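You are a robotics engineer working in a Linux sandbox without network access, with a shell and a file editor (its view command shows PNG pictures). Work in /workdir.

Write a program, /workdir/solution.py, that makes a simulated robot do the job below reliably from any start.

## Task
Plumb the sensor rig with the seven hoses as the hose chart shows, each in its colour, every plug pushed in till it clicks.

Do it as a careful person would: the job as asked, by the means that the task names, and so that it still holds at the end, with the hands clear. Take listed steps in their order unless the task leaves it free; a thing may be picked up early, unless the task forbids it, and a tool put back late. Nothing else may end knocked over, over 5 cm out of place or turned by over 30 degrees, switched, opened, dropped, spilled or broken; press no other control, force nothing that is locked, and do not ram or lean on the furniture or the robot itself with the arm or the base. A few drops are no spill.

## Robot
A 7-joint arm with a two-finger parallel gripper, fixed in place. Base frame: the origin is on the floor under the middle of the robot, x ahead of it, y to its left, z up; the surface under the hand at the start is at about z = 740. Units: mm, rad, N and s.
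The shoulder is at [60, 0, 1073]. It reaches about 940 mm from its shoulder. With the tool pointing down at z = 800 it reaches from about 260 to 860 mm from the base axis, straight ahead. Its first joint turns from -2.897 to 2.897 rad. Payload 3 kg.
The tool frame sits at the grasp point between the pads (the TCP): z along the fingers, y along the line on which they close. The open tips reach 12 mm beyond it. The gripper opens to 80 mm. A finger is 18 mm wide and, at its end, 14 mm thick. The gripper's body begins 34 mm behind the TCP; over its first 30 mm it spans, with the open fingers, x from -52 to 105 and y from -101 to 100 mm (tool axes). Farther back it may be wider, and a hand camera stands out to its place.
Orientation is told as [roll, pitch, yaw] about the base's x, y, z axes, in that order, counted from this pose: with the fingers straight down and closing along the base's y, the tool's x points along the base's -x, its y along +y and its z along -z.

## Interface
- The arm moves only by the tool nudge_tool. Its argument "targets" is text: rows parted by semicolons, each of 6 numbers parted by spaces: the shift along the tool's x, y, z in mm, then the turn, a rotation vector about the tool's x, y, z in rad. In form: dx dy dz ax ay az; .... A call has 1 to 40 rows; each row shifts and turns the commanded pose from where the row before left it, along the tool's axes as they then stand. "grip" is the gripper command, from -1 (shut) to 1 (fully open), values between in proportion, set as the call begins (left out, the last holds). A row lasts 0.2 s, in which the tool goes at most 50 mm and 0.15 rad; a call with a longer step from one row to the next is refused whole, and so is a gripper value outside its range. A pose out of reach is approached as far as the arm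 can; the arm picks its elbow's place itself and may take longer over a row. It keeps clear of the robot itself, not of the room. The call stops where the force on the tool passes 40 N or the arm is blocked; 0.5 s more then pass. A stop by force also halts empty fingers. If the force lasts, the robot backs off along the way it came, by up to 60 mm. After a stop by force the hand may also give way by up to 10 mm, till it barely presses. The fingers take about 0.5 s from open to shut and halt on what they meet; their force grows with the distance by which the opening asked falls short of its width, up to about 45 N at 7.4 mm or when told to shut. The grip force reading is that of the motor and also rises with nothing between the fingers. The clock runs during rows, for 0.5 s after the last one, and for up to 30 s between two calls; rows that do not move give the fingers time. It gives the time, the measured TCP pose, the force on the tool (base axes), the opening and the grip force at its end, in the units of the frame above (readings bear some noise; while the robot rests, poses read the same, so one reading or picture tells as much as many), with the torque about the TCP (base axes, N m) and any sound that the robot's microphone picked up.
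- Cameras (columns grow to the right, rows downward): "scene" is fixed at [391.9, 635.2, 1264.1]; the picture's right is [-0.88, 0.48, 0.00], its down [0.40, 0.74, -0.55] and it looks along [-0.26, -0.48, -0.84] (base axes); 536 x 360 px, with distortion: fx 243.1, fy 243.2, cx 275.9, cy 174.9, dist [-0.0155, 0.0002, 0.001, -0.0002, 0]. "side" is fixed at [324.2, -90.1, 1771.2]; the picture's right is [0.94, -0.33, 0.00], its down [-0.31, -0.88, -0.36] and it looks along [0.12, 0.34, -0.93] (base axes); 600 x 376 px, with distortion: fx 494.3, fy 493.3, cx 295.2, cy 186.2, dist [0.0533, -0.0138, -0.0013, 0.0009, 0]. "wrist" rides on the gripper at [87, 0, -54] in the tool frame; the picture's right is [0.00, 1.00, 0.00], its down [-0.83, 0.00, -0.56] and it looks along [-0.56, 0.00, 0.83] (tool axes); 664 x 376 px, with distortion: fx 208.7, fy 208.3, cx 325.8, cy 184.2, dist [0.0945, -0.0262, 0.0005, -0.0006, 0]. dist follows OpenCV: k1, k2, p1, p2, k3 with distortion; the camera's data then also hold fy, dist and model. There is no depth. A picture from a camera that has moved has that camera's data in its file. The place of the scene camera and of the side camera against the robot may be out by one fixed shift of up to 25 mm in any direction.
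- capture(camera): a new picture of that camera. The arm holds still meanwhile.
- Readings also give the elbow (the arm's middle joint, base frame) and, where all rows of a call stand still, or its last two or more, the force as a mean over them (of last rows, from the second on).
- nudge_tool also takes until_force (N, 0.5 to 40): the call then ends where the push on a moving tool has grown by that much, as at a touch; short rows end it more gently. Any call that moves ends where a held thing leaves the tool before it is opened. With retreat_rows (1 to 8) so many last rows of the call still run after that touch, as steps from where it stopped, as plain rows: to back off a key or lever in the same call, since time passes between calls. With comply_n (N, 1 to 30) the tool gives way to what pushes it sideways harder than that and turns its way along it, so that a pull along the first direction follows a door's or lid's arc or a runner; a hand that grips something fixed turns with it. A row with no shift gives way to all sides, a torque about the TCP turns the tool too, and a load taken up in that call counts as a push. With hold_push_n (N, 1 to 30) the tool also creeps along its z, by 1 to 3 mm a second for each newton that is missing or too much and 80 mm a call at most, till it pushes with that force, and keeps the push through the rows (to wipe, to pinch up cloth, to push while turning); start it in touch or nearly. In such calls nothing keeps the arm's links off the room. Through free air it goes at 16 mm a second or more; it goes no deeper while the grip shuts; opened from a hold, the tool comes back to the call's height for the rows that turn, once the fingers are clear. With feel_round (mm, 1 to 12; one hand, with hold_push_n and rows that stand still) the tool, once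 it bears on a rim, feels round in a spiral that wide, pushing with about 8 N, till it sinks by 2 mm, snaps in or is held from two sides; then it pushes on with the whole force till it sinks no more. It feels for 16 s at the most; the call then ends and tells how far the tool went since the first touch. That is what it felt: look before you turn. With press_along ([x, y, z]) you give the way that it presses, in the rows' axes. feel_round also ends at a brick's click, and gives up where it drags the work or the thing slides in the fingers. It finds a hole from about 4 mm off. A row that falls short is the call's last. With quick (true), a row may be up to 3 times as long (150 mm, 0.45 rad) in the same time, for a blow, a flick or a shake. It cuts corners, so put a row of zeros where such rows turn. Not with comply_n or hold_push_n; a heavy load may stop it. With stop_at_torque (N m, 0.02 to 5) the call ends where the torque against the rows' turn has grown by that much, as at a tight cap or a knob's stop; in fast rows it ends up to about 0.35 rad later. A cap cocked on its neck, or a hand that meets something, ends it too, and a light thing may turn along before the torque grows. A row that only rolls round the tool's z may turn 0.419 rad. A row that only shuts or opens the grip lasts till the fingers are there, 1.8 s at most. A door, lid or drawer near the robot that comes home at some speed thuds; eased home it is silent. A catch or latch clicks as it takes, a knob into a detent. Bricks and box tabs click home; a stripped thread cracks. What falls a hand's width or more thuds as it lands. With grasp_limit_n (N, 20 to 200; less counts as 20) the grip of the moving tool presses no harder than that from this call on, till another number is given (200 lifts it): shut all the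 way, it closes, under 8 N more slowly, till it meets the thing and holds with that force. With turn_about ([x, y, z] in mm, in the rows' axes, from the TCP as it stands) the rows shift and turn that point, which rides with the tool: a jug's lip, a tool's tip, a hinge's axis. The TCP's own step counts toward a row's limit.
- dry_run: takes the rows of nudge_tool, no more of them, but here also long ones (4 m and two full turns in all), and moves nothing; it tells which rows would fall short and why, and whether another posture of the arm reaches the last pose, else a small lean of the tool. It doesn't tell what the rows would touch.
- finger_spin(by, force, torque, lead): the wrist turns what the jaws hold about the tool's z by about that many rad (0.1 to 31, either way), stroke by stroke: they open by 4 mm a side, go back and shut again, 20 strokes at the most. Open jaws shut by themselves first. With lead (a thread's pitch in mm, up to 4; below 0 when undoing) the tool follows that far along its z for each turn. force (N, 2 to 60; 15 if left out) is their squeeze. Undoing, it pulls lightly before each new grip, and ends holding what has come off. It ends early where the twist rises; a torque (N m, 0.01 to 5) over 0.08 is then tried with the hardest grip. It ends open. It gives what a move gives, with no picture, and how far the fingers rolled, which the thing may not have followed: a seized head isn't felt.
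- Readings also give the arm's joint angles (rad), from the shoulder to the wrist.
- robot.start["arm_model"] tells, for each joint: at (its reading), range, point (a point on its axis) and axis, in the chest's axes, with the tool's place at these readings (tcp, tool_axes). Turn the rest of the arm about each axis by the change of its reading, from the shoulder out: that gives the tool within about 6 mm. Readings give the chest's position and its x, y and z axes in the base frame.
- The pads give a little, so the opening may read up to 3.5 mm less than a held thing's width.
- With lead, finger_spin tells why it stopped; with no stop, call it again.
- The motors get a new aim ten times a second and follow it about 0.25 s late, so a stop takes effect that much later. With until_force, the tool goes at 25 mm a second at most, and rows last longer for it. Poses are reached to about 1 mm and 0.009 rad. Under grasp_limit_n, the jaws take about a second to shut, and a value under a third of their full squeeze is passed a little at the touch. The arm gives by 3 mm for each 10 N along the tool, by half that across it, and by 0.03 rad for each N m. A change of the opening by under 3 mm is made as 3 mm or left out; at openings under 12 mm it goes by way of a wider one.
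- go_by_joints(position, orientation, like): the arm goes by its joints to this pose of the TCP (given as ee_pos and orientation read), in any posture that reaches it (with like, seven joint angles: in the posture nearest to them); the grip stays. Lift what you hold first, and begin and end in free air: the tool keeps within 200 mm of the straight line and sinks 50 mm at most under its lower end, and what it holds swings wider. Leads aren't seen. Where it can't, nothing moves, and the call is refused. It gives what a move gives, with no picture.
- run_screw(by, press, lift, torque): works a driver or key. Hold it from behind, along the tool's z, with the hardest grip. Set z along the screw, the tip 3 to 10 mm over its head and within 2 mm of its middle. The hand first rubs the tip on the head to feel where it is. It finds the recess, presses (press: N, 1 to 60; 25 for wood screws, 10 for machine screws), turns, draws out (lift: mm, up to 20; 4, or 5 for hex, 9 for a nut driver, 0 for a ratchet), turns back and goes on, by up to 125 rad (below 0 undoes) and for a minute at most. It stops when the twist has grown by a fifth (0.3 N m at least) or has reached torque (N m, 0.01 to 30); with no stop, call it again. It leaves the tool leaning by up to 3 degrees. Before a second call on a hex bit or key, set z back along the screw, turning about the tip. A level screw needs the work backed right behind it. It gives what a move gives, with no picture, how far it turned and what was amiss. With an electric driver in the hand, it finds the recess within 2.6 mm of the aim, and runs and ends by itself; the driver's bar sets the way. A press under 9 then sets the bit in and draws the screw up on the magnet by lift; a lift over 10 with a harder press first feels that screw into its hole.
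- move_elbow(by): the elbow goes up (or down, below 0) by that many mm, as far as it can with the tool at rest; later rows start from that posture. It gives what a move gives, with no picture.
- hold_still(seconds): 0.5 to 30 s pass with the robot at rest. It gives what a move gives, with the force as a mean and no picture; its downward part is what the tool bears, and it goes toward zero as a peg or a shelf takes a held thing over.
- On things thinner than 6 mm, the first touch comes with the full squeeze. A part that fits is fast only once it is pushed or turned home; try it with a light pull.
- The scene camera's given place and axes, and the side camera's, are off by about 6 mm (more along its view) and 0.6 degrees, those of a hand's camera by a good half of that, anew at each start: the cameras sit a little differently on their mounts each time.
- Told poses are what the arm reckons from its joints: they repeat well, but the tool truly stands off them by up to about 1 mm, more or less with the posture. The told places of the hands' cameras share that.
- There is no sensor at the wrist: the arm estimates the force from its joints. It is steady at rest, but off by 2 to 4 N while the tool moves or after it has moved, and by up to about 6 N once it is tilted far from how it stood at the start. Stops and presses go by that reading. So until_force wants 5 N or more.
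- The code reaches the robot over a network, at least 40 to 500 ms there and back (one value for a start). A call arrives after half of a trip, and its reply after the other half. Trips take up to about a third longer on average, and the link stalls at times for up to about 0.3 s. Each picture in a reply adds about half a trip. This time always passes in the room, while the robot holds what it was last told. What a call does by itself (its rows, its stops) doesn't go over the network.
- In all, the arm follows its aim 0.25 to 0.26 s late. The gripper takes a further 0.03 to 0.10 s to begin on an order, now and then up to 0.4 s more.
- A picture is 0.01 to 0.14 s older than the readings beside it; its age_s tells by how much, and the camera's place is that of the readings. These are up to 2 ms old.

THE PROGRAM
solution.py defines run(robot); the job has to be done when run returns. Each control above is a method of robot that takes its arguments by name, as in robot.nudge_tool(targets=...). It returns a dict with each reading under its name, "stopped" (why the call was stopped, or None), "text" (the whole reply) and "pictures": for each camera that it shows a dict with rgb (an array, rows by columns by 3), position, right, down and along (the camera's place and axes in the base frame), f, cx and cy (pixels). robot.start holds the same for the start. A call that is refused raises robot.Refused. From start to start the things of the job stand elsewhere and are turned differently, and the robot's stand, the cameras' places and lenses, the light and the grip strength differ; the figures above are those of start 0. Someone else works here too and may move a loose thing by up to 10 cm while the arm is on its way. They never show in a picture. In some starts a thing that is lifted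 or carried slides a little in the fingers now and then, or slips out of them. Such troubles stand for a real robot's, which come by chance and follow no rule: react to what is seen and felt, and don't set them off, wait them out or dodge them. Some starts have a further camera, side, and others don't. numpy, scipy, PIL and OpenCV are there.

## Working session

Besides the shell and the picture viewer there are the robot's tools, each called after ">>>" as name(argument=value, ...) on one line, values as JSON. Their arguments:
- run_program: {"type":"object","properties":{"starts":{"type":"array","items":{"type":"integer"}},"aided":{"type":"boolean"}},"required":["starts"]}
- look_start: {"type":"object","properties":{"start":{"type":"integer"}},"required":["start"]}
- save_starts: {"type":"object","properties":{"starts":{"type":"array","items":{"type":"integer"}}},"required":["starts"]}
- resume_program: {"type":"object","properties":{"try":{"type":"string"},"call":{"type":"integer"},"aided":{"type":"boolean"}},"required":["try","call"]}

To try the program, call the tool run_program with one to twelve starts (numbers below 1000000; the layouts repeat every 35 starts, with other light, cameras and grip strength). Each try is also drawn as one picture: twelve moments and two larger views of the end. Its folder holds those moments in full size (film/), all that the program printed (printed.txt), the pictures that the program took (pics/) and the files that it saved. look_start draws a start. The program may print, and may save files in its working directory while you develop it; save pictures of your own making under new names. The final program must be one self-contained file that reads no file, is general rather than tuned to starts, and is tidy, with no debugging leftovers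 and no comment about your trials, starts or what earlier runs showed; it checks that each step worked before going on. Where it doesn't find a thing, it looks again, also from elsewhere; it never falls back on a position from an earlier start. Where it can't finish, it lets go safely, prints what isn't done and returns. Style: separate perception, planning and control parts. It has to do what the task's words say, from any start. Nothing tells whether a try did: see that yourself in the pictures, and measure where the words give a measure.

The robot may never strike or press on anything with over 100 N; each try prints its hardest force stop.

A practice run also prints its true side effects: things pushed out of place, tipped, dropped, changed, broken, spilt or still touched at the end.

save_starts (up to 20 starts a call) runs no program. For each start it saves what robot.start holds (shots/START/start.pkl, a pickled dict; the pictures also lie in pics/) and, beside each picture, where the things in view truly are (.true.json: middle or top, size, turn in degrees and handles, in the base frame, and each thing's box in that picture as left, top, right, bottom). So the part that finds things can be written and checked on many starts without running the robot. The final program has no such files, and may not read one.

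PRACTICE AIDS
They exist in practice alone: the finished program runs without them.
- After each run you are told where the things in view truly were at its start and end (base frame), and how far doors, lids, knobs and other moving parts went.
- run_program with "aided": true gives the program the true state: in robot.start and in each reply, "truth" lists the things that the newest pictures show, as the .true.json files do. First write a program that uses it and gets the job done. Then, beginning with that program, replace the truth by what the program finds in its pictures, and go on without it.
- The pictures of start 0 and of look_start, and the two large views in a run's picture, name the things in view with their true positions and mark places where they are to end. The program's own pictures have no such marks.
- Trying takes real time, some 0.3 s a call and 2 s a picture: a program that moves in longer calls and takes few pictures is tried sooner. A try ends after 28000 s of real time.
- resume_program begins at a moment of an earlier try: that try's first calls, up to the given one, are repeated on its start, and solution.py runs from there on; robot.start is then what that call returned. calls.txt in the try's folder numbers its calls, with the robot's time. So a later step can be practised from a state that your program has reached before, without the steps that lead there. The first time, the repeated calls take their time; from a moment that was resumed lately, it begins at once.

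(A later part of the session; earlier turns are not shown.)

```bash
cd /workdir; cat src/e_job.py src/x_log.py src/x_resume.py
```

```text
CLOSE_LOOKS = ((-20, -40), (70, 40))
HOLE_SEARCH = ((0.7, 0), (2.4, 0), (-1.1, 0), (0.7, 1.6), (0.7, -1.6), (-1.6, -1.5), (-1.6, 1.5), (3.2, 1.4), (3.2, -1.4))
WIDE_LOOKS = ((-70, -40), (40, 50), (150, -40))


class Plumber:
    """Carries out the job, one plug at a time."""

    def __init__(self, robot):
        self.arm = Arm(robot)
        self.eye = Eye(self.arm)
        self.rig = None
        self.mats = None
        self.seated = set()
        self.lying = {colour: [] for colour, _ in CHART}
        self.tried = []
        self.expected = {}
        self.hose = ""
        self.holding = None
        self.taken = None

    @property
    def anchor(self):
        """The place of the port that already holds one end of the hose in work."""
        return next((self.rig.port(name) for name in self.hose if name in self.seated), None)

    # ---- finding things ----

    def locate_rig(self):
        """Find the rig roughly, then measure it and the camera's mounting from all round."""
        score, rig = max((find_rig(View(picture)) for picture in self.arm.robot.start["pictures"].values()),
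                         key=lambda found: found[0])
        for bearing in deg([0, 45, -45, 20, -20]):
            if score > 8:
                break
            score, rig = find_rig(self.eye.look_from(viewing(560 * level(bearing) + UP * BENCH_Z, bearing + np.pi, deg(-20), 420)))
        if rig is None:
            raise Trouble("the rig was not found")
        middle = rig.to_base((20, -65, 55))
        self.arm.grip(OPENING)
        views = [self.eye.look_from(*[viewing(middle, rig.yaw + deg(heading + offset), deg(tilt), distance)
                                      for offset in (0, 20, -20, 45, -45)])
                 for heading, tilt, distance in ((100, -30, 270), (180, -10, 230), (265, 10, 260), (265, -35, 230))]
        self.rig, self.eye.error, agreeing = fit_rig(views, rig, self.eye.error, free_camera=True)
        if agreeing < 20:
            raise Trouble("the rig's ports were not made out")
        self.eye.gains = colour_gains(views, self.rig)

    def survey(self):
        """Look for the hoses on both sides of the rig."""
        for side, colours in ((200, ("red", "yellow", "blue", "green")), (-320, ("white",))):
            self.scan(self.rig.to_base((0, side, MAT)), colours, 230)
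        self.mats = Mats(self.rig, self.loose())

    def scan(self, centre, colours, reach, turn=0.0, on_rig=False):
        """Renew what is known about the loose plugs around a point; gives the views."""
        views = self.eye.look_over(centre, WIDE_LOOKS if reach > 150 else CLOSE_LOOKS, turn)
        for colour in colours:
            found = loose_plugs(views, colour, self.rig, centre, reach, on_rig)
            elsewhere = [plug for plug in self.lying[colour] if np.abs(plug.centre - centre)[:2].max() > reach
                         and all(np.linalg.norm(plug.centre - other.centre) > 12 for other in found)]
            self.lying[colour] = found + elsewhere
        return views

    def loose(self, but=()):
        return [plug for plugs in self.lying.values() for plug in plugs if not any(plug is other for other in but)]

    def obstacles(self, but=()):
        return Obstacles(self.rig, self.seated, self.loose(but), self.mats)

    def hose_ends(self, colour, plug):
        """The known plugs of the hose that a plug belongs to."""
        return [other for other in self.lying[colour]
                if colour != "white" or np.linalg.norm(other.centre - plug.centre) < 45]

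    def cost_of_starting(self, colour, plug):
        """How hard it is to take a new hose by this plug and to lay out its other end."""
        grasps = plan_grasps(plug, self.obstacles(but=[plug]))
        ends = self.hose_ends(colour, plug)
        laying = plan_lay_out(self.rig, self.hose, plug, self.mats, self.obstacles(ends), self.loose(ends))[0]
        failures = sum(np.linalg.norm(plug.centre - place) < 15 for place in self.tried)
        return (grasps[0][0] if grasps else 500) + laying + 150 * failures + 0.03 * np.linalg.norm(plug.centre[:2])

    def choose_plug(self, colour):
        """The known plug to take next: the free end of the hose in work, or one of a new hose."""
        plugs, anchor = self.lying[colour], self.anchor
        expected = self.expected.get(self.hose, anchor)
        supplied = [plug for plug in plugs if has_twin(plug, plugs, self.rig)]
        if expected is None:
            return min(supplied or plugs, key=lambda plug: self.cost_of_starting(colour, plug), default=None)
        if colour == "white" and anchor is not None:
            plugs = [plug for plug in plugs if not has_twin(plug, plugs, self.rig)]
        if anchor is not None:
            plugs = [plug for plug in plugs if np.linalg.norm(plug.centre - anchor) < 340]
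        return min(plugs, default=None, key=lambda plug: np.linalg.norm(plug.centre - expected)
                   + 150 * sum(np.linalg.norm(plug.centre - place) < 15 for place in self.tried))

    def find_plug(self, colour):
        """Look for the next plug where it should be, then farther round; gives it with the views of it."""
        first = self.expected.get(self.hose)
        if first is None and self.choose_plug(colour):
            first = self.choose_plug(colour).centre
        places = [(first, 130, 0.0, False)] if first is not None else []
        places += [(self.rig.to_base((x, y, MAT)), 200, deg(turn), abs(y + 60) < 100)
                   for turn in (0, 70) for x, y in ((20, -60), (0, -340), (0, 230))]
        for centre, reach, turn, on_rig in places:
            views = self.scan(centre, [colour], reach, turn, on_rig)
            plug = self.choose_plug(colour)
            if plug and np.abs(plug.centre - centre)[:2].max() < reach + 20:
                return plug, views
        raise Trouble("no loose %s plug was found" % colour)

    def inspect(self):
        """Look over the rig: a port whose hole shows holds no plug."""
        views = self.eye.look_over(self.rig.to_base((20, -65, 55)), WIDE_LOOKS)
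        rig, _, agreeing = fit_rig(views, self.rig, self.eye.error, free_camera=False)
        if agreeing >= 4:
            self.rig = rig
        self.arm.popped = False
        self.seated = {name for name in self.seated
                       if all(match_port(view, self.rig.port(name), 4.0)[0] < 0.78 for view in views)}

    # ---- handling a plug ----

    def pick(self, colour, plug, views):
        """Take a lying plug by its barrel; gives the plug as it lay."""
        arm, obstacles = self.arm, self.obstacles(but=[plug])
        known = plug
        self.tried.append(plug.centre)
        for _ in range(3):
            pose, hold = next(((pose, hold) for _, pose, hold in plan_grasps(plug, obstacles)[:12]
                               if arm.reaches(*arm.over(pose), pose)), (None, None))
            if pose is None:
                raise Trouble("the %s plug cannot be reached" % colour)
            arm.move(*arm.over(pose), pose.shifted(UP * 110), grip=OPENING / 40 - 1, grasp_limit_n=200)
            arm.raise_elbow()
            arm.move(pose.shifted(UP * 38 - 6 * level(pose.heading)), speed=100)
            view = self.eye.look()
            seen = rest_plug(views + [view], colour, plug, self.rig)
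            if seen.axis[2] == 0:
                seen = fit_plug([view], colour, seen, seen.centre[2])
            if outline_match([view], colour, seen, 1.2) < 0.35:
                raise Trouble("the %s plug is no longer where it was" % colour)
            settled = np.linalg.norm(seen.centre - plug.centre) < 9 and seen.axis @ plug.axis > 0.96
            skew, plug = wrap(pose.heading - heading_of(plug.axis)), seen
            if settled:
                break
        else:
            raise Trouble("the %s plug was not made out" % colour)
        pose, hold = grasp(plug, hold.lean, skew)
        arm.move(pose.shifted(UP * 30), pose.shifted(UP * 8), speed=50)
        lowest = pose.shifted(UP * (-10 if plug.axis[2] == 0 else -1))
        if arm.feel(lowest, speed=12) and arm.pose.position[2] > pose.position[2] + 3:
            arm.feel(lowest, speed=12)
        arm.shift(UP * 1.0)
        arm.grip(0)
        self.lying[colour] = [other for other in self.lying[colour] if other is not known]
        self.expected[self.hose] = plug.centre
        if not 10 < arm.width < 13.5:
            arm.grip(OPENING)
            raise Trouble("the grasp missed the barrel")
        self.tried.pop()
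        self.holding = hold
        return plug

    def lift(self, *poses):
        """Raise a hose slowly, so that a snag shows before it pulls on the rig."""
        if self.arm.feel(*poses, speed=25, force=10) and self.arm.feel(poses[-1], speed=25, force=10):
            raise Trouble("the hose is snagged")

    def check_hold(self):
        if self.arm.width < 9:
            raise Trouble("the plug has slipped out")

    def lay_out(self, insertion, far_plug):
        """Lift the hose till it hangs, and lay its far plug down on the way to the port."""
        arm, end = self.arm, insertion.on_rim.at_height(TRAVEL_Z - 15)
        inward = -far_plug.axis
        above = Pose(far_plug.centre - 30 * inward, heading_of(inward), deg(-30)).at_height(HANGING_Z)
        if near_wrist_stop(above):
            above = replace(above, heading=end.heading)
        lifted = arm.pose.at_height(HANGING_Z)
        self.lift(lifted)
        self.check_hold()
        sides = [self.rig.to_rig(pose.position)[1] for pose in (lifted, above)]
        crossing = [replace(pose, position=self.rig.to_base((-30, side, 0))).at_height(CROSSING_Z)
                    for pose, side in zip((lifted, above), np.clip(sides, -280, 180))]
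        arm.move(*(crossing if sides[0] * sides[1] < 0 else []), above.shifted(UP * 20), speed=170)
        self.expected[self.hose] = far_plug.centre
        arm.raise_elbow()
        arm.shift(rest=4)
        self.check_hold()
        landed = above.shifted(UP * -55 + 15 * inward)
        toppled = replace(above.shifted(UP * -125 + 100 * inward), tilt=0.0)
        arm.move(above, landed, toppled, end, speed=100)

    def carry(self, goal, anchor):
        """Swing the free plug round the plugged end of its hose, which trails behind the hand, to above a goal."""
        arm, here, end = self.arm, self.arm.pose, goal.at_height(TRAVEL_Z - 15)
        outset, target = ((pose.position - anchor) * [1, 1, 0] for pose in (here, end))
        turn = unwound(end) - unwound(here)
        swing = turn + wrap(heading_of(target) - heading_of(outset) - turn)
        first, last = (min(140, np.linalg.norm(way)) for way in (outset, target))
        way = [Pose(anchor + radius * level(heading_of(outset) + part * swing), unwound(here) + part * turn,
                    here.tilt + part * (end.tilt - here.tilt)).at_height(TRAVEL_Z + rise)
               for part, radius, rise in ((0.0, first, 10), (0.25, 80, 70), (0.5, 60, 90), (0.75, 70, 75), (1.0, last, 20))]
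        self.lift(here.shifted(UP * 30 - 10 * unit(outset)), way[0])
        self.check_hold()
        arm.move(*way[1:], end, speed=160)

    def set_down(self):
        """Lay the held plug on a handy spot and let go."""
        arm, hold, anchor = self.arm, self.holding, self.anchor
        place = plan_set_down(self.taken, anchor, self.mats, self.obstacles(), self.loose())
        pose = Pose.placing(hold.centre, place.centre, heading_of(place.axis), -np.clip(hold.lean, deg(-15), deg(40)))
        if anchor is None:
            self.lift(arm.pose.at_height(max(TRAVEL_Z + 60, arm.pose.position[2])))
            arm.move(pose.at_height(arm.pose.position[2]), speed=160)
        else:
            self.carry(pose, anchor)
        arm.raise_elbow()
        arm.move(pose.shifted(UP * 40), speed=100)
        arm.feel(pose.shifted(UP * -MAT), speed=20)
        arm.grip(OPENING)
        self.holding, self.expected[self.hose] = None, place.centre
        arm.withdraw()

    # ---- plugging in ----

    def plan_insertion(self, name, hose_from):
        for insertion in plan_insertions(self.rig.port(name), self.holding, hose_from, self.obstacles())[:25]:
            if self.arm.reaches(*self.arm.over(insertion.on_rim), insertion.home):
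                return insertion
        raise Trouble("port %s cannot be reached" % name)

    def empty_ports(self):
        return [name for name in PORTS if name not in self.seated]

    def check_rig(self):
        """See from where the hand is whether the rig has been shifted."""
        rig, _, agreeing = fit_rig([self.eye.look()], self.rig, self.eye.error, False, self.empty_ports())
        if agreeing >= 2 and np.linalg.norm(rig.origin - self.rig.origin) > 4:
            self.rig = rig

    def sight(self, name, facing):
        """Come down over a port, looking at it and at the held plug; gives the port and the camera's place in the tool."""
        arm, port, views = self.arm, self.rig.port(name), []
        for height in (45, 19):
            arm.move(Pose.placing(self.holding.ball, port + UP * height, *facing), speed=80)
            self.check_hold()
            views.append(self.eye.look())
        score, hold = fit_held(views, self.holding)
        if score > 0.15:
            self.holding = hold
        if not self.holding.sound:
            raise Trouble("the plug has slid in the fingers")
        sightings = [match_port(view, port, 6.0) for view in reversed(views)]
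        return next((seen for score, seen in sightings if score > 0.7), port), arm.pose.to_tool(views[-1].position)

    def touch(self, hold, point, facing, above, below):
        """Lower the plug's tip onto a point; gives how far it sank below it, None if it met nothing."""
        arm, pose = self.arm, Pose.placing(hold.ball, point + UP * BALL, *facing)
        start = pose.shifted(UP * above)
        arm.move(arm.pose.at_height(max(start.position[2], arm.pose.position[2] + 2)), start, speed=25)
        arm.move(start)
        if arm.feel(pose.shifted(UP * -below), speed=5, force=6):
            return pose.position[2] - arm.pose.position[2]
        return None

    def gauge_tip(self, port, camera, facing, side):
        """The camera tells only on which ray the tip lies; a touch on the cap beside the hole tells where on it.

        Gives how far from its supposed place the tip was found.
        """
        ball = self.holding.ball
        ray = unit(ball - camera)
        sinking = -(tool_axes(*facing) @ ray)[2]
        for along in (0, -9, 9):
            guess = self.holding.turned_to(ball + along * ray)
            depth = self.touch(guess, port + side * 4.8 * level(facing[0] + np.pi / 2), facing, 8, 5)
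            if depth is not None:
                self.holding = guess.turned_to(guess.ball - ray * np.clip(depth / sinking, -7, 7))
                return np.linalg.norm(self.holding.ball - ball)
            self.arm.shift(UP * 9, UP * 9)
        raise Trouble("the plug's tip was not felt")

    def find_hole(self, port, facing):
< truncated lines 290-318 >
...), 0, 3)
            wanted = deg(angle) * level(heading + turn * np.pi / 2)
            if not arm.rock(wanted - leaning, port, (0.1 * across).clip(-0.6, 0.6) - UP * down):
                break
            leaning = wanted
        return arm.clicked

    def push_home(self, port, facing):
        """Swing the plug upright and push it; if it sticks, try it leaning more one way, then the other."""
        arm, hold, axes = self.arm, self.holding, tool_axes(*facing)
        self.holding = hold.turned_to(hold.pivot + axes.T @ -UP * np.linalg.norm(hold.ball - hold.pivot))
        lowest = Insertion.into(port, self.holding, *facing).home.position[2] - 5
        upright = 1.05 * (axes @ (hold.ball - hold.pivot)) @ level(facing[0])
        arm.clicked = False
        for way in (upright, -4.5, 9.5):
            self.swing(way * level(facing[0]))
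            if self.push(port, facing[0], lowest) or arm.pose.position[2] < lowest:
                break
            arm.shift(*[UP * 0.15 * (arm.force[2] - 5)] * 2)
        return arm.clicked

    def insert(self, name, insertion):
        arm, facing = self.arm, (insertion.home.heading, insertion.home.tilt)
        self.check_hold()
        arm.raise_elbow()
        self.check_rig()
        for side in (1, -1, 1, -1):
            port, camera = self.sight(name, facing)
            if self.gauge_tip(port, camera, facing, side) < 4.5 and self.find_hole(port, facing):
                if self.push_home(port, facing):
                    break
                arm.shift(*[UP * 3] * 6)
                raise Trouble("the plug did not click into port %s" % name)
            arm.shift(*[UP * 5] * 3)
        else:
            raise Trouble("the hole of port %s was not found" % name)
        self.seated.add(name)
        self.holding = None
        arm.shift(UP * 0.15 * arm.force[2], UP * 0.15 * arm.force[2])
        arm.grip(22)
        arm.withdraw()

    # ---- the job ----

    def plug_first_end(self):
        """With a new hose in hand, lay out its far end and plug in the held one."""
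        _, name, far_plug = plan_lay_out(self.rig, self.hose, self.taken, self.mats, self.obstacles(), self.loose())
        insertion = self.plan_insertion(name, far_plug.centre)
        self.lay_out(insertion, far_plug)
        self.insert(name, insertion)

    def plug_next(self, colour):
        """Plug in one more end of the hose in work."""
        anchor = self.anchor
        self.arm.raise_elbow()
        if self.arm.skew > 0.8:
            self.arm.unfold()
        plug = self.taken = self.pick(colour, *self.find_plug(colour))
        if anchor is None:
            ends = self.hose_ends(colour, plug)
            self.lying[colour] = [other for other in self.lying[colour] if not any(other is end for end in ends)]
        if self.holding.lean < LEAST_LEAN or plug.axis[2] != 0:
            self.set_down()
        elif anchor is None:
            self.plug_first_end()
        else:
            name = next(name for name in self.hose if name not in self.seated)
            insertion = self.plan_insertion(name, anchor)
            self.carry(insertion.on_rim, anchor)
            self.insert(name, insertion)

    def let_go(self):
        """Lay down whatever is held, and raise the hand."""
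        arm = self.arm
        try:
            if self.holding and arm.width > 5:
                self.set_down()
            arm.grip(OPENING)
            arm.withdraw()
        except Trouble:
            arm.grip(OPENING)
            arm.shift(*[UP * 5] * 30, until_force=15)
            arm.unfold()
        self.holding = None

    def plumb(self, colour, ports):
        """Plug in both ends of a hose, with a few tries to spare."""
        self.hose, self.tried = ports, []
        for _ in range(7):
            try:
                if self.arm.popped:
                    self.inspect()
                if self.seated.issuperset(ports):
                    return
                self.plug_next(colour)
            except Trouble as trouble:
                print("%s hose %s-%s: %s" % (colour, *ports, trouble))
                self.let_go()

    def work(self):
        for _ in range(3):
            for colour, ports in CHART:
                self.plumb(colour, ports)
            self.inspect()
            if self.seated.issuperset(PORTS):
                break


def run(robot):
    plumber = Plumber(robot)
    plumber.locate_rig()
    plumber.survey()
    plumber.work()


# ---- development log ----
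import functools, traceback, pickle, time as _t
_LOG=open('log.txt','w'); _S={'cap':1800}
np.set_printoptions(precision=1,suppress=True,linewidth=220)
def L(*a):
    _LOG.write('%6.1f '%_S['p'].arm.reading['time_s']+' '.join(str(x) for x in a)+'\n'); _LOG.flush()
def _f(x):
    p=_S['p']; r=p.rig
    if isinstance(x,Plug): return 'Plug(%s h%.0f r%.0f s%.2f)'%(r.to_rig(x.centre).round().astype(int),np.degrees(wrap(heading_of(x.axis)-r.yaw))%360,np.degrees(np.arcsin(x.axis[2])),x.score)
    if isinstance(x,Pose): return 'Pose(%s h%.0f t%.0f)'%(r.to_rig(x.position).round().astype(int),np.degrees(x.heading-r.yaw)%360,np.degrees(x.tilt))
    if isinstance(x,Insertion): return 'Ins(%s)'%_f(x.on_rim)
    if isinstance(x,Hold): return 'Hold(%s %.0f)'%(x.centre,np.degrees(x.lean))
    if isinstance(x,(list,tuple)): return '['+' '.join(_f(y) for y in x)+']'
    if isinstance(x,(View,Plumber,Obstacles,Mats,Rig,Arm,Eye)): return '.'
    if isinstance(x,float): return '%.2f'%x
    return str(x)
def _q():
    a=_S['p'].arm; return 'q %s skew %.2f'%(np.array(a.reading['joint angles']),a.skew)
def _truth(point):
    T=[t for t in _S['p'].arm.reading.get('truth') or [] if 'plug' in t['name']]
    return min(T,key=lambda t:np.linalg.norm(t['centre']-point),default=None)
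def _save(tag,a):
    p=_S['p']; enc=lambda x:(type(x).__name__,{k:enc(v) for k,v in vars(x).items()}) if isinstance(x,(Plug,Pose,Hold,Rig,Mats,Insertion)) else [enc(y) for y in x] if isinstance(x,list) else {k:enc(v) for k,v in x.items()} if isinstance(x,dict) else x
    st={k:enc(v) for k,v in vars(p).items() if k not in('arm','eye')}
    pickle.dump({'st':st,'error':p.eye.error,'gains':p.eye.gains,'aim':p.arm.aim,'args':enc(list(a))},open('state_%04d_%s.pkl'%(_S['n'],tag),'wb'))
def _wrap(owner,name,args=False,save=False):
    fn=owner[name] if isinstance(owner,dict) else getattr(owner,name)
    @functools.wraps(fn)
    def w(*a,**k):
        if save: _save(name,a[1:]); L('>>',name,_f(a[1:]),'call',_S['n'],_q())
        try: r=fn(*a,**k)
        except Trouble as e: L(name,'TROUBLE',e,_f(_S['p'].arm.pose)); raise
        if not save: L(name,_f(a) if args else '','->',_f(r))
        return r
    if isinstance(owner,dict): owner[name]=w
    else: setattr(owner,name,w)
for n in ('loose_plugs','plan_set_down'): _wrap(globals(),n)
for n in ('pick','set_down'): _wrap(Plumber,n)
for n in ('insert','plug_next','lay_out','carry'): _wrap(Plumber,n,True,True)
_wrap(Arm,'unfold')
_in=Plumber.inspect
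def _insp(s):
    b=set(s.seated); _in(s); L('inspect lost',b-s.seated,'pic',_S['k'])
Plumber.inspect=_insp
_fl=Arm.feel
def _feel(s,*a,**k):
    r=_fl(s,*a,**k)
    if r and k.get('force',0)>=9: L('   caught',_f(s.pose),'F',s.force)
    return r
Arm.feel=_feel
_fh=fit_held
def fit_held(views,hold):
    r=_fh(views,hold); d=r[1].centre-hold.centre; _S['view']=views[-1]
    _S['held']='slide %.1f y %.1f score %.2f'%(d@hold.axis,d[1],r[0])
    if not r[1].sound: L('unsound',_S['held'],'pic',_S['k'])
    return r
_om=outline_match
_sight=Plumber.sight
def _sg(s,name,facing):
    r=_sight(s,name,facing); P=s.rig.port(name); sc,seen=match_port(_S['view'],P,6.); _S['P']=P; _S['B']=tool_axes(facing[0],0)*[1,-1,-1]; _S['t']=[]
    L('sight',_S['held'],'port %.2f'%sc,(seen-P)@_S['B'],'pic',_S['k']); return r
Plumber.sight=_sg
def _state():
    p=_S['p']; pose=p.arm.pose; t=_truth(pose.position); B=_S['B']; x='ball %s'%((pose.to_base(p.holding.ball)-_S['P'])@B)
    if t and np.linalg.norm(t['centre']-pose.position)<40: x+=' true %s hand %s tilt %s'%((t['centre']-_S['P'])@B,pose.to_tool(np.array(t['centre'])),t['tilt'])
    return x+' F %s'%(p.arm.force@B)
_touch=Plumber.touch
def _tc(s,*a):
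    r=_touch(s,*a); _S['t'].append('-' if r is None else '%.1f'%r); return r
Plumber.touch=_tc
def _after(name):
    fn=getattr(Plumber,name)
    def w(s,*a):
        _S['quiet']=[]
        try: r=fn(s,*a)
        finally: q=_S['quiet']; _S['quiet']=None
        L('  ',name,_f(r),' '.join(_S['t']),_f(s.holding) if name=='gauge_tip' else '',_state(),' '.join(q) if name=='push' else ''); _S['t']=[]; return r
    setattr(Plumber,name,w)
for n in ('gauge_tip','find_hole','swing','push'): _after(n)
_cr=Plumber.check_rig
def _check(s,*a):
    o=s.rig; r=_cr(s,*a)
    if s.rig is not o: L('rig moved',s.rig.origin-o.origin,'%.2f'%np.degrees(s.rig.yaw-o.yaw))
    return r
Plumber.check_rig=_check
class _Cap(BaseException): pass
class _R:
    def __init__(s,r): s.r=r; s.start=r.start; s.Refused=r.Refused; _S.setdefault('n',0)
    def __getattr__(s,n):
        fn=getattr(s.r,n)
        def w(**k):
            r=fn(**k); _S['n']+=1; p=_S['p']
            if n=='dry_run' and 'every row is in reach' not in r: L('   dry no',r['text'][:200].replace('\n',' '))
            if n=='move_elbow': x=_q(); p.arm.note(r); L('   elbow',x,'>',_q(),r['stopped'] or '')
            if n=='capture': _S['k']=_S.get('k',0)+1; L('   pic',_S['k'])
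            if n=='nudge_tool':
                p.arm.reading=r
                if r['time_s']>_S['cap']: raise _Cap
                if _S.get('quiet') is not None: _S['quiet'].append('%.0f@%.0f'%(r['force'][2],r['ee_pos'][2]-_S['P'][2]))
                elif (r['stopped'] and 'as much as was asked' not in r['stopped']) or r.get('heard') or np.linalg.norm(r['force'])>12: L('     #%d'%_S['n'],_f(p.arm.pose) if p.rig else '','F',r['force'],r['grip_width'],r.get('heard',''),(r['stopped'] or '')[:110])
            return r
        return w
_init=Plumber.__init__
def _i(s,robot): _init(s,robot); _S['p']=s
Plumber.__init__=_i
_run=run
def run(robot):
    try: _run(_R(robot))
    except (Exception,_Cap): L(traceback.format_exc()); print(traceback.format_exc()[-100:])
    print('seated',''.join(sorted(_S['p'].seated)))

import base64
def _dec(x):
    if isinstance(x,tuple) and len(x)==2 and isinstance(x[0],str) and isinstance(x[1],dict):
        o=object.__new__(globals()[x[0]]); o.__dict__.update({k:_dec(v) for k,v in x[1].items()}); return o
    if isinstance(x,list): return [_dec(y) for y in x]
    if isinstance(x,dict): return {k:_dec(v) for k,v in x.items()}
    return x
def go(p,args):
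    p.expected={}; arm=p.arm
    arm.withdraw()
    print(_q()); r=arm.note(arm.robot.move_elbow(by=250)); print(_q(),list(r),arm.pose.position-arm.aim)
    print(list(arm.robot.capture(camera='wrist')))
    p.inspect()
    _S['cap']=430
    p.work()

def _run(robot):
    s=_dec(pickle.loads(base64.b64decode('gASVbQsAAAAAAAB9lCiMAnN0lH2UKIwDcmlnlIwDUmlnlH2UKIwGb3JpZ2lulIwWbnVtcHkuX2NvcmUubXVsdGlhcnJheZSMDF9yZWNvbnN0cnVjdJSTlIwFbnVtcHmUjAduZGFycmF5lJOUSwCFlEMBYpSHlFKUKEsBSwOFlGgKjAVkdHlwZZSTlIwCZjiUiYiHlFKUKEsDjAE8lE5OTkr/////Sv////9LAHSUYolDGNJp3MAEgIBAKsomzxQMbEAil//iACKHQJR0lGKMA3lhd5RoB4wGc2NhbGFylJOUaBZDCI9h5fioqes/lIaUUpR1hpSMBG1hdHOUjARNYXRzlH2UKIwGaGVpZ2h0lGgdaBZDCCKX/+IAlodAlIaUUpSMBWVkZ2VzlF2UKGgJaAxLAIWUaA6HlFKUKEsBSxBLA4aUaBaJQoABAABiqa6m4n3Yv0aNMs9rkO2/ipb0lF7Sd0DUqa6m4n3YPy+NMs9rkO0/0PmE2JaUhcBGjTLPa5Dtv2Kprqbifdi/8lBuLvlqdkBJi/5QrM/nv0dVifzOYOW/mcNAIJOqekAvjTLPa5DtP9Sprqbifdi/iHHHSa+wc8BqTLhTA4jlP9BuoN8+rOe/gMb3dzEuNsBiqa6m4n3YP0aNMs9rkO2/alc+oz8MYEBGjTLPa5Dtv2Kprqbifdg/+EUOeIIfTkAVRklDMIzlvyKB4fZxqOc/e9MPnMVbYcDUqa6m4n3Yvy+NMs9rkO0/rD9z+hzBdsBdjTLPa5DtP++orqbifdg/flXNwArEhMBFi/5QrM/nP01VifzOYOU/gG2xJ2TwhcB8g7QZA2vlP48yVSh/xue/OKoCloM4M8B6NnOTIxrlP2gkEKhjDui/sPwf1I3iKcCMMxaQhW3lv9Zm+Cc8xOc/2vtTwBCuYcCP7zRbTgnlv9DB004dHeg/ON3c12oDY8CUdJRiaAloDEsAhZRoDoeUUpQoSwFLD0sDhpRoFolCaAEAAF2NMs9rkO2/76iupuJ92L84TGMeO8iCQJGprqbifdi/PI0yz2uQ7T+K+FdvkTlpQF2NMs9rkO0/76iupuJ92D9gMbpx8FyLwDOprqbifdi/UI0yz2uQ7b+5IYOgCIpjQLAD956mD+a/JQ2W0Asu57+MrzalFoR6QC+NMs9rkO0/06mupuJ92L/QZS9SqOyKwJGprqbifdg/PI0yz2uQ7b9C466BMKJ7wIQPKbojmec/MMnzTPKc5b9UJxt1o2KFwC+NMs9rkO2/1KmupuJ92D81xbycKu+DQDOprqbifdg/UI0yz2uQ7T8FsM2yBgh7wLAD956mD+Y/Jg2W0Asu5z9UB3/rXsSEwMtBOrecquc/W95H8M6J5b/Ln6tfkm+FwKt9WsYZwec/sIUxAv9w5b+6BsrPdIGFwGcnIAkep+e/TmTgZKWN5T9Qnsx+y2mAQBfehkYpx+e/6sFKPEZq5T/LtN30On+AQJR0lGJldYaUjAZzZWF0ZWSUj5QojAFHlIwBRpSQjAVseWluZ5R9lCiMBXdoaXRllF2UKIwEUGx1Z5R9lCiMBmNlbnRyZZRoCWgMSwCFlGgOh5RSlChLAUsDhZRoFolDGEYpW7HXFIZA0MU2ZcsHNMAil//iAJaHQJR0lGKMBGF4aXOUaAloDEsAhZRoDoeUUpQoSwFLA4WUaBaJQxgqAQauZAjov5KKoXr3IOU/AAAAAAAAAACUdJRijAVzY29yZZRHP+0JmGZmZmh1hpRoQH2UKGhCaAloDEsAhZRoDoeUUpQoSwFLA4WUaBaJQxiITPMXpOeJQNPiITswulxAIpf/4gCWh0CUdJRiaEloCWgMSwCFlGgOh5RSlChLAUsDhZRoFolDGIuUgwc3O+e/iK4YKcgB5j8AAAAAAAAAAJR0lGJoUEc/6Npk8zMzMHWGlGhAfZQoaEJoCWgMSwCFlGgOh5RSlChLAUsDhZRoFolDGFPU+YBeRIVAquBrXwFPSMAil//iAJaHQJR0lGJoSWgJaAxLAIWUaA6HlFKUKEsBSwOFlGgWiUMYW1BrQrcp57+lv41/MhTmPwAAAAAAAAAAlHSUYmhQR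z/plkSMzMzQdYaUZYwEYmx1ZZRdlChoQH2UKGhCaAloDEsAhZRoDoeUUpQoSwFLA4WUaBaJQxhcGn9zzWB7QDKCnc1x5XdAIpf/4gCWh0CUdJRiaEloCWgMSwCFlGgOh5RSlChLAUsDhZRoFolDGETe9w25k+U/1n3EB5Oh578AAAAAAAAAgJR0lGJoUEc/6cC6ed3d3XWGlGhAfZQoaEJoCWgMSwCFlGgOh5RSlChLAUsDhZRoFolDGPpStWB8JX1AMjD2EM96eUAil//iAJaHQJR0lGJoSWgJaAxLAIWUaA6HlFKUKEsBSwOFlGgWiUMYoE0RkGBw5T8C8EfHqMHnvwAAAAAAAACAlHSUYmhQRz/pt4n3ERERdYaUZYwGeWVsbG93lF2UKGhAfZQoaEJoCWgMSwCFlGgOh5RSlChLAUsDhZRoFolDGP6x9bSObXZAaIXS6mltc0Ail//iAJaHQJR0lGJoSWgJaAxLAIWUaA6HlFKUKEsBSwOFlGgWiUMYr/7uPAor5T+BpB3Hhf/nvwAAAAAAAACAlHSUYmhQRz/rjf7QmZmadYaUaEB9lChoQmgJaAxLAIWUaA6HlFKUKEsBSwOFlGgWiUMYyH3omg+kdEATXBYLGdxxQCKX/+IAlodAlHSUYmhJaAloDEsAhZRoDoeUUpQoSwFLA4WUaBaJQxidSMt1HGvlPz0I2U9oxue/AAAAAAAAAICUdJRiaFBHP+yR2XsAAAB1hpRljANyZWSUXZQoaEB9lChoQmgJaAxLAIWUaA6HlFKUKEsBSwOFlGgWiUMYnGk2MTX7d0Ds1Fxl9uZ0QCKX/+IAlodAlHSUYmhJaAloDEsAhZRoDoeUUpQoSwFLA4WUaBaJQxgOCjLxTFDlP7ybODp03ue/AAAAAAAAAICUdJRiaFBHP+x9qtqqqqt1hpRoQH2UKGhCaAloDEsAhZRoDoeUUpQoSwFLA4WUaBaJQxjFAfXdasJ5QLyf3Q8EfnZAIpf/4gCWh0CUdJRiaEloCWgMSwCFlGgOh5RSlChLAUsDhZRoFolDGFNlVfOShOU/sdPUJl+v578AAAAAAAAAgJR0lGJoUEc/7J6JGoiIiHWGlGWMBWdyZWVulF2UKGhAfZQoaEJoCWgMSwCFlGgOh5RSlChLAUsDhZRoFolDGCRWSD2ZtH5AFcenJPb2ekAil//iAJaHQJR0lGJoSWgJaAxLAIWUaA6HlFKUKEsBSwOFlGgWiUMYCpd6qDr+5D+diZakwibovwAAAAAAAACAlHSUYmhQRz/ptlwzZmZmdYaUaEB9lChoQmgJaAxLAIWUaA6HlFKUKEsBSwOFlGgWiUMYJmrJSQVBgED8ylPmg4l8QCKX/+IAlodAlHSUYmhJaAloDEsAhZRoDoeUUpQoSwFLA4WUaBaJQxgKLib/o5flPyCL/Kv+nee/AAAAAAAAAICUdJRiaFBHP+pN9PWzMzR1hpRldYwFdHJpZWSUXZSMCGV4cGVjdGVklE6MB2hvbGRpbmeUTnWMBWVycm9ylGgJaAxLAIWUaA6HlFKUKEsBSwaFlGgWiUMwPRNcw6nS6b/ec3SzDhDtP0LqPp5DAQ1AYPNQ4+HVZT/VDhfvI3hZPwGdU45Vf4Y/lHSUYowFZ2FpbnOUaAloDEsAhZRoDoeUUpQoSwFLA4WUaBaJQxjokJpgvJXtPwAAAAAAAPA/wRZswRZs8T+UdJRijANhaW2UaAloDEsAhZRoDoeUUpQoSwFLA4WUaBaJQxikcD0K1wuEQOxRuB6FG3BA9ihcj8LdikCUdJRijARhcmdzlF2UKGg+jAJIVpRldS4=')));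 _S['n']=133; _S['k']=0
    p=Plumber(robot); p.__dict__.update(s['st']); p.eye.error,p.eye.gains,p.arm.aim=s['error'],s['gains'],s['aim']
    go(p,s['args'])
```

```bash
cd /workdir; cat dev/lib.py dev/crop.py dev/sm.py dev/lg.sh dev/res.py dev/ed.py dev/mk.sh; cat /tmp/t7.py; nproc; free -g
```

```text
import sys,pickle,glob,json,time; sys.path.insert(0,'/workdir/dev')
for f in ('a_head','b_see','c_plan','d_arm','e_job'): exec(open('/workdir/src/%s.py'%f).read())
from mont import mont
def bgr(x): return np.ascontiguousarray(x[:,:,::-1])
_C=np.column_stack([[0,1,0],[-0.83,0,-0.56],[-0.56,0,0.83]]); _C=_C/np.linalg.norm(_C,axis=0)
def pic(run,n):
    f='/workdir/runs/%s/pics/%03d_wrist'%(run,n); p=json.load(open(f+'.json')); p['rgb']=bgr(cv2.imread(f+'.png')); return p
def pics(run): return [int(f[-13:-10]) for f in sorted(glob.glob('/workdir/runs/%s/pics/*_wrist.png'%run))]
def pose_of(p):
    T=np.column_stack([p[k] for k in ('right','down','along')])@_C.T
    return Pose(np.array(p['position'])-T@CAMERA,np.arctan2(T[0,1],-T[1,1]),np.arctan2(-T[2,0],-T[2,2]))
def calib(run):
    V=[View(pic(run,n)) for n in pics(run)[1:5]]; rig=max((find_rig(v) for v in V[:2]),key=lambda f:f[0])[1]
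    rig,e,n=fit_rig(V,rig,np.zeros(6),True); return rig,e,colour_gains(V,rig)
np.set_printoptions(precision=1,suppress=True,linewidth=200)
def dec(x):
    if isinstance(x,tuple) and len(x)==2 and isinstance(x[0],str) and isinstance(x[1],dict):
        o=object.__new__(globals()[x[0]]); o.__dict__.update({k:dec(v) for k,v in x[1].items()}); return o
    if isinstance(x,list): return [dec(y) for y in x]
    if isinstance(x,dict): return {k:dec(v) for k,v in x.items()}
    return x
def state(run,call,tag): return dec(pickle.load(open('/workdir/runs/%s/state_%04d_%s.pkl'%(run,call,tag),'rb')))
import sys,cv2,numpy as np,glob
# crop.py run x0 y0 x1 y1 scale cols n n n
run=sys.argv[1]; x0,y0,x1,y1=map(int,sys.argv[2:6]); sc=float(sys.argv[6]); cols=int(sys.argv[7]); T=[]
for n in sys.argv[8:]:
    r=run
    if ':' in n: r,n=n.split(':')
    f=sorted(glob.glob('/workdir/runs/%s/pics/*_wrist.png'%r))[int(n)]
    t=cv2.resize(cv2.imread(f)[y0:y1,x0:x1],None,fx=sc,fy=sc,interpolation=cv2.INTER_CUBIC); cv2.putText(t,n,(2,12),0,0.45,(0,255,255)); T.append(t)
while len(T)%cols: T.append(T[0]*0)
cv2.imwrite('/workdir/view/a.png',np.vstack([np.hstack(T[i:i+cols]) for i in range(0,len(T),cols)]))
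import sys,re
# sm.py RUN [from to]: one line per insertion
run=sys.argv[1]; a,b=[float(x) for x in (sys.argv[2:]+['0','1e9'][len(sys.argv)-2:])]
out=[]; dry=0
for l in open('/workdir/runs/%s/log.txt'%run):
    m=re.match(r' *([\d.]+) +(.*)',l)
    if not m or not a<=float(m[1])<=b: continue
    t,x='%.0f'%float(m[1]),re.sub(r' +',' ',m[2]).replace('[ ','[').replace(' -> ',' ').strip(); w=x.split()[0]
    tilt=(re.findall(r'tilt (\d+)',x) or [''])[0]; tilt=tilt and ' t'+tilt
    if w in('pic','loose_plugs','elbow','Traceback') or x.startswith(('>> lay','>> carry','>> plug_next','plug_next T')): continue
    if w=='dry': dry+=1; continue
    if dry: out.append(' (dry%d)'%dry); dry=0
    if w=='pick' and 'TROUBLE' not in x: out.append('\n%s %s'%(t,re.sub(r'pick Plug\((.*) s[\d.]+\)',r'\1',x).replace(' r0','')))
    elif x.startswith('>> insert'): out.append(' >%s'%re.sub(r'>> insert \[(\w).*\] (h\d+ t-?\d+).*call (\d+).*',r'\1 \2 #\3',x))
    elif w=='sight': out.append(' |%s'%re.sub(r'sight slide (\S+) y \S+ score (\S+) port (\S+) .*pic (\d+)',lambda m:'s%s/%s%s k%s'%(m[1],m[2],'' if float(m[3])>.7 else ' p'+m[3],m[4]),x))
    elif w=='gauge_tip': out.append(' g%s%s'%(re.sub(r'gauge_tip \S+ (.*) Hold\(\[.*?\] (-?\d+)\).*',r'\1 L\2',x),tilt))
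    elif w=='find_hole': out.append(' f%s'%re.sub(r'find_hole \S+ (.*) ball.*',r'\1',x))
    elif w=='swing': out.append(' ~'+tilt.strip())
    elif w=='push': out.append(' %s%d%s'%('OK' if 'True' in x else 'NO',x.count('@'),tilt if 'False' in x else ''))
    else: out.append('\n   %s %s'%(t,x[:125]))
print(run+''.join(out))
# lg.sh RUN from to [width]
awk -v a=${2:-0} -v b=${3:-99999} '$1+0>=a && $1+0<=b' /workdir/runs/$1/log.txt | grep -v "^ *[0-9.]*    pic" | sed 's/ -> / /; s/  */ /g; s/\[ /[/g' | cut -c1-${4:-190}
import sys,base64
# res.py RUN CALL TAG [file with def go(p,args)] -> src/x_resume.py
run,call,tag=sys.argv[1:4]
blob=base64.b64encode(open('/workdir/runs/%s/state_%04d_%s.pkl'%(run,int(call),tag),'rb').read()).decode()
body=open(sys.argv[4]).read() if len(sys.argv)>4 else '''
def go(p,args):
    if %r=='insert':
        p.hose=[x for c,x in CHART if args[0] in x][0]
        try: p.insert(*args)
        except Trouble as t: p.let_go()
    p.work()
'''%tag
open('/workdir/src/x_resume.py','w').write('''
import base64
def _dec(x):
    if isinstance(x,tuple) and len(x)==2 and isinstance(x[0],str) and isinstance(x[1],dict):
        o=object.__new__(globals()[x[0]]); o.__dict__.update({k:_dec(v) for k,v in x[1].items()}); return o
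    if isinstance(x,list): return [_dec(y) for y in x]
    if isinstance(x,dict): return {k:_dec(v) for k,v in x.items()}
    return x
%s
def _run(robot):
    s=_dec(pickle.loads(base64.b64decode(%r))); _S['n']=%d; _S['k']=0
    p=Plumber(robot); p.__dict__.update(s['st']); p.eye.error,p.eye.gains,p.arm.aim=s['error'],s['gains'],s['aim']
    go(p,s['args'])
'''%(body,blob,int(call)))
def sub(f,*pairs):
    f='/workdir/src/'+f; s=open(f).read()
    for a,b in zip(pairs[::2],pairs[1::2]):
        assert a in s,(f,a)
        s=s.replace(a,b)
    open(f,'w').write(s)
def cut(f,start,end,new):
    f='/workdir/src/'+f; s=open(f).read(); a=s.index(start); b=s.index(end,a) if end else len(s)
    open(f,'w').write(s[:a]+new+s[b:])
cd /workdir; cat src/a_head.py src/b_see.py src/c_plan.py src/d_arm.py src/e_job.py "$@" > solution.py; python3 -m py_compile solution.py && wc -l solution.py
import re,numpy as np,glob,pickle
np.set_printoptions(precision=1,suppress=True,linewidth=200)
V=lambda s:np.array(s.split(),float)
rows=[]
for f in sorted(glob.glob('/workdir/runs/019_*/log.txt')):
    run=f.split('/')[-2]; last={}
    for l in open(f):
        m=re.search(r'>> insert \[(\w).* h(\d+) t(-?\d+)\)\)\] call (\d+)',l)
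        if m: last={'name':m[1],'T':int(m[3]),'call':int(m[4]),'h':int(m[2])}
        m=re.search(r'sight slide (\S+).*pic (\d+)',l)
        if m: last['k']=int(m[2]); last['s']=last.get('s',0)+float(m[1])
        m=re.search(r'gauge_tip.*Hold\(\[(.*?)\] (\d+)\)',l)
        if m: last['c']=V(m[1]); last['L']=int(m[2])
        m=re.search(r'(find_hole True|swing None).*ball \[(.*?)\] true \[(.*?)\] hand \[(.*?)\] tilt (\d+) F \[(.*?)\]',l)
        if m and 'done' not in last:
            d=dict(ball=V(m[2]),true=V(m[3]),hand=V(m[4]),tilt=int(m[5]),F=V(m[6]))
            if m[1][0]=='f': last['a']=d
            elif 'a' in last: last['b']=d; last['done']=1; last['run']=run; rows.append(dict(last))
pickle.dump(rows,open('/tmp/rows.pkl','wb'))
for r in rows[::2]:
    a,b=r['a'],r['b']
    print(r['run'][9:],r['name'],'T%d s%.1f L%d'%(r['T'],r['s'],r['L']),r['c'][[0,2]],'| true',a['hand'][[0,2]],'L%d'%(90-r['T']-a['tilt']),'ball',a['ball'][[0,2]],'| after',b['hand'][[0,2]],'t%d'%b['tilt'],'ball',b['ball'][[0,2]],'dx %.1f'%(b['true'][0]-a['true'][0]),'F',b['F'][[0,2]])
2
               total        used        free      shared  buff/cache   available
Mem:               3           0           3           0           0           3
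Swap:              0           0           0
```

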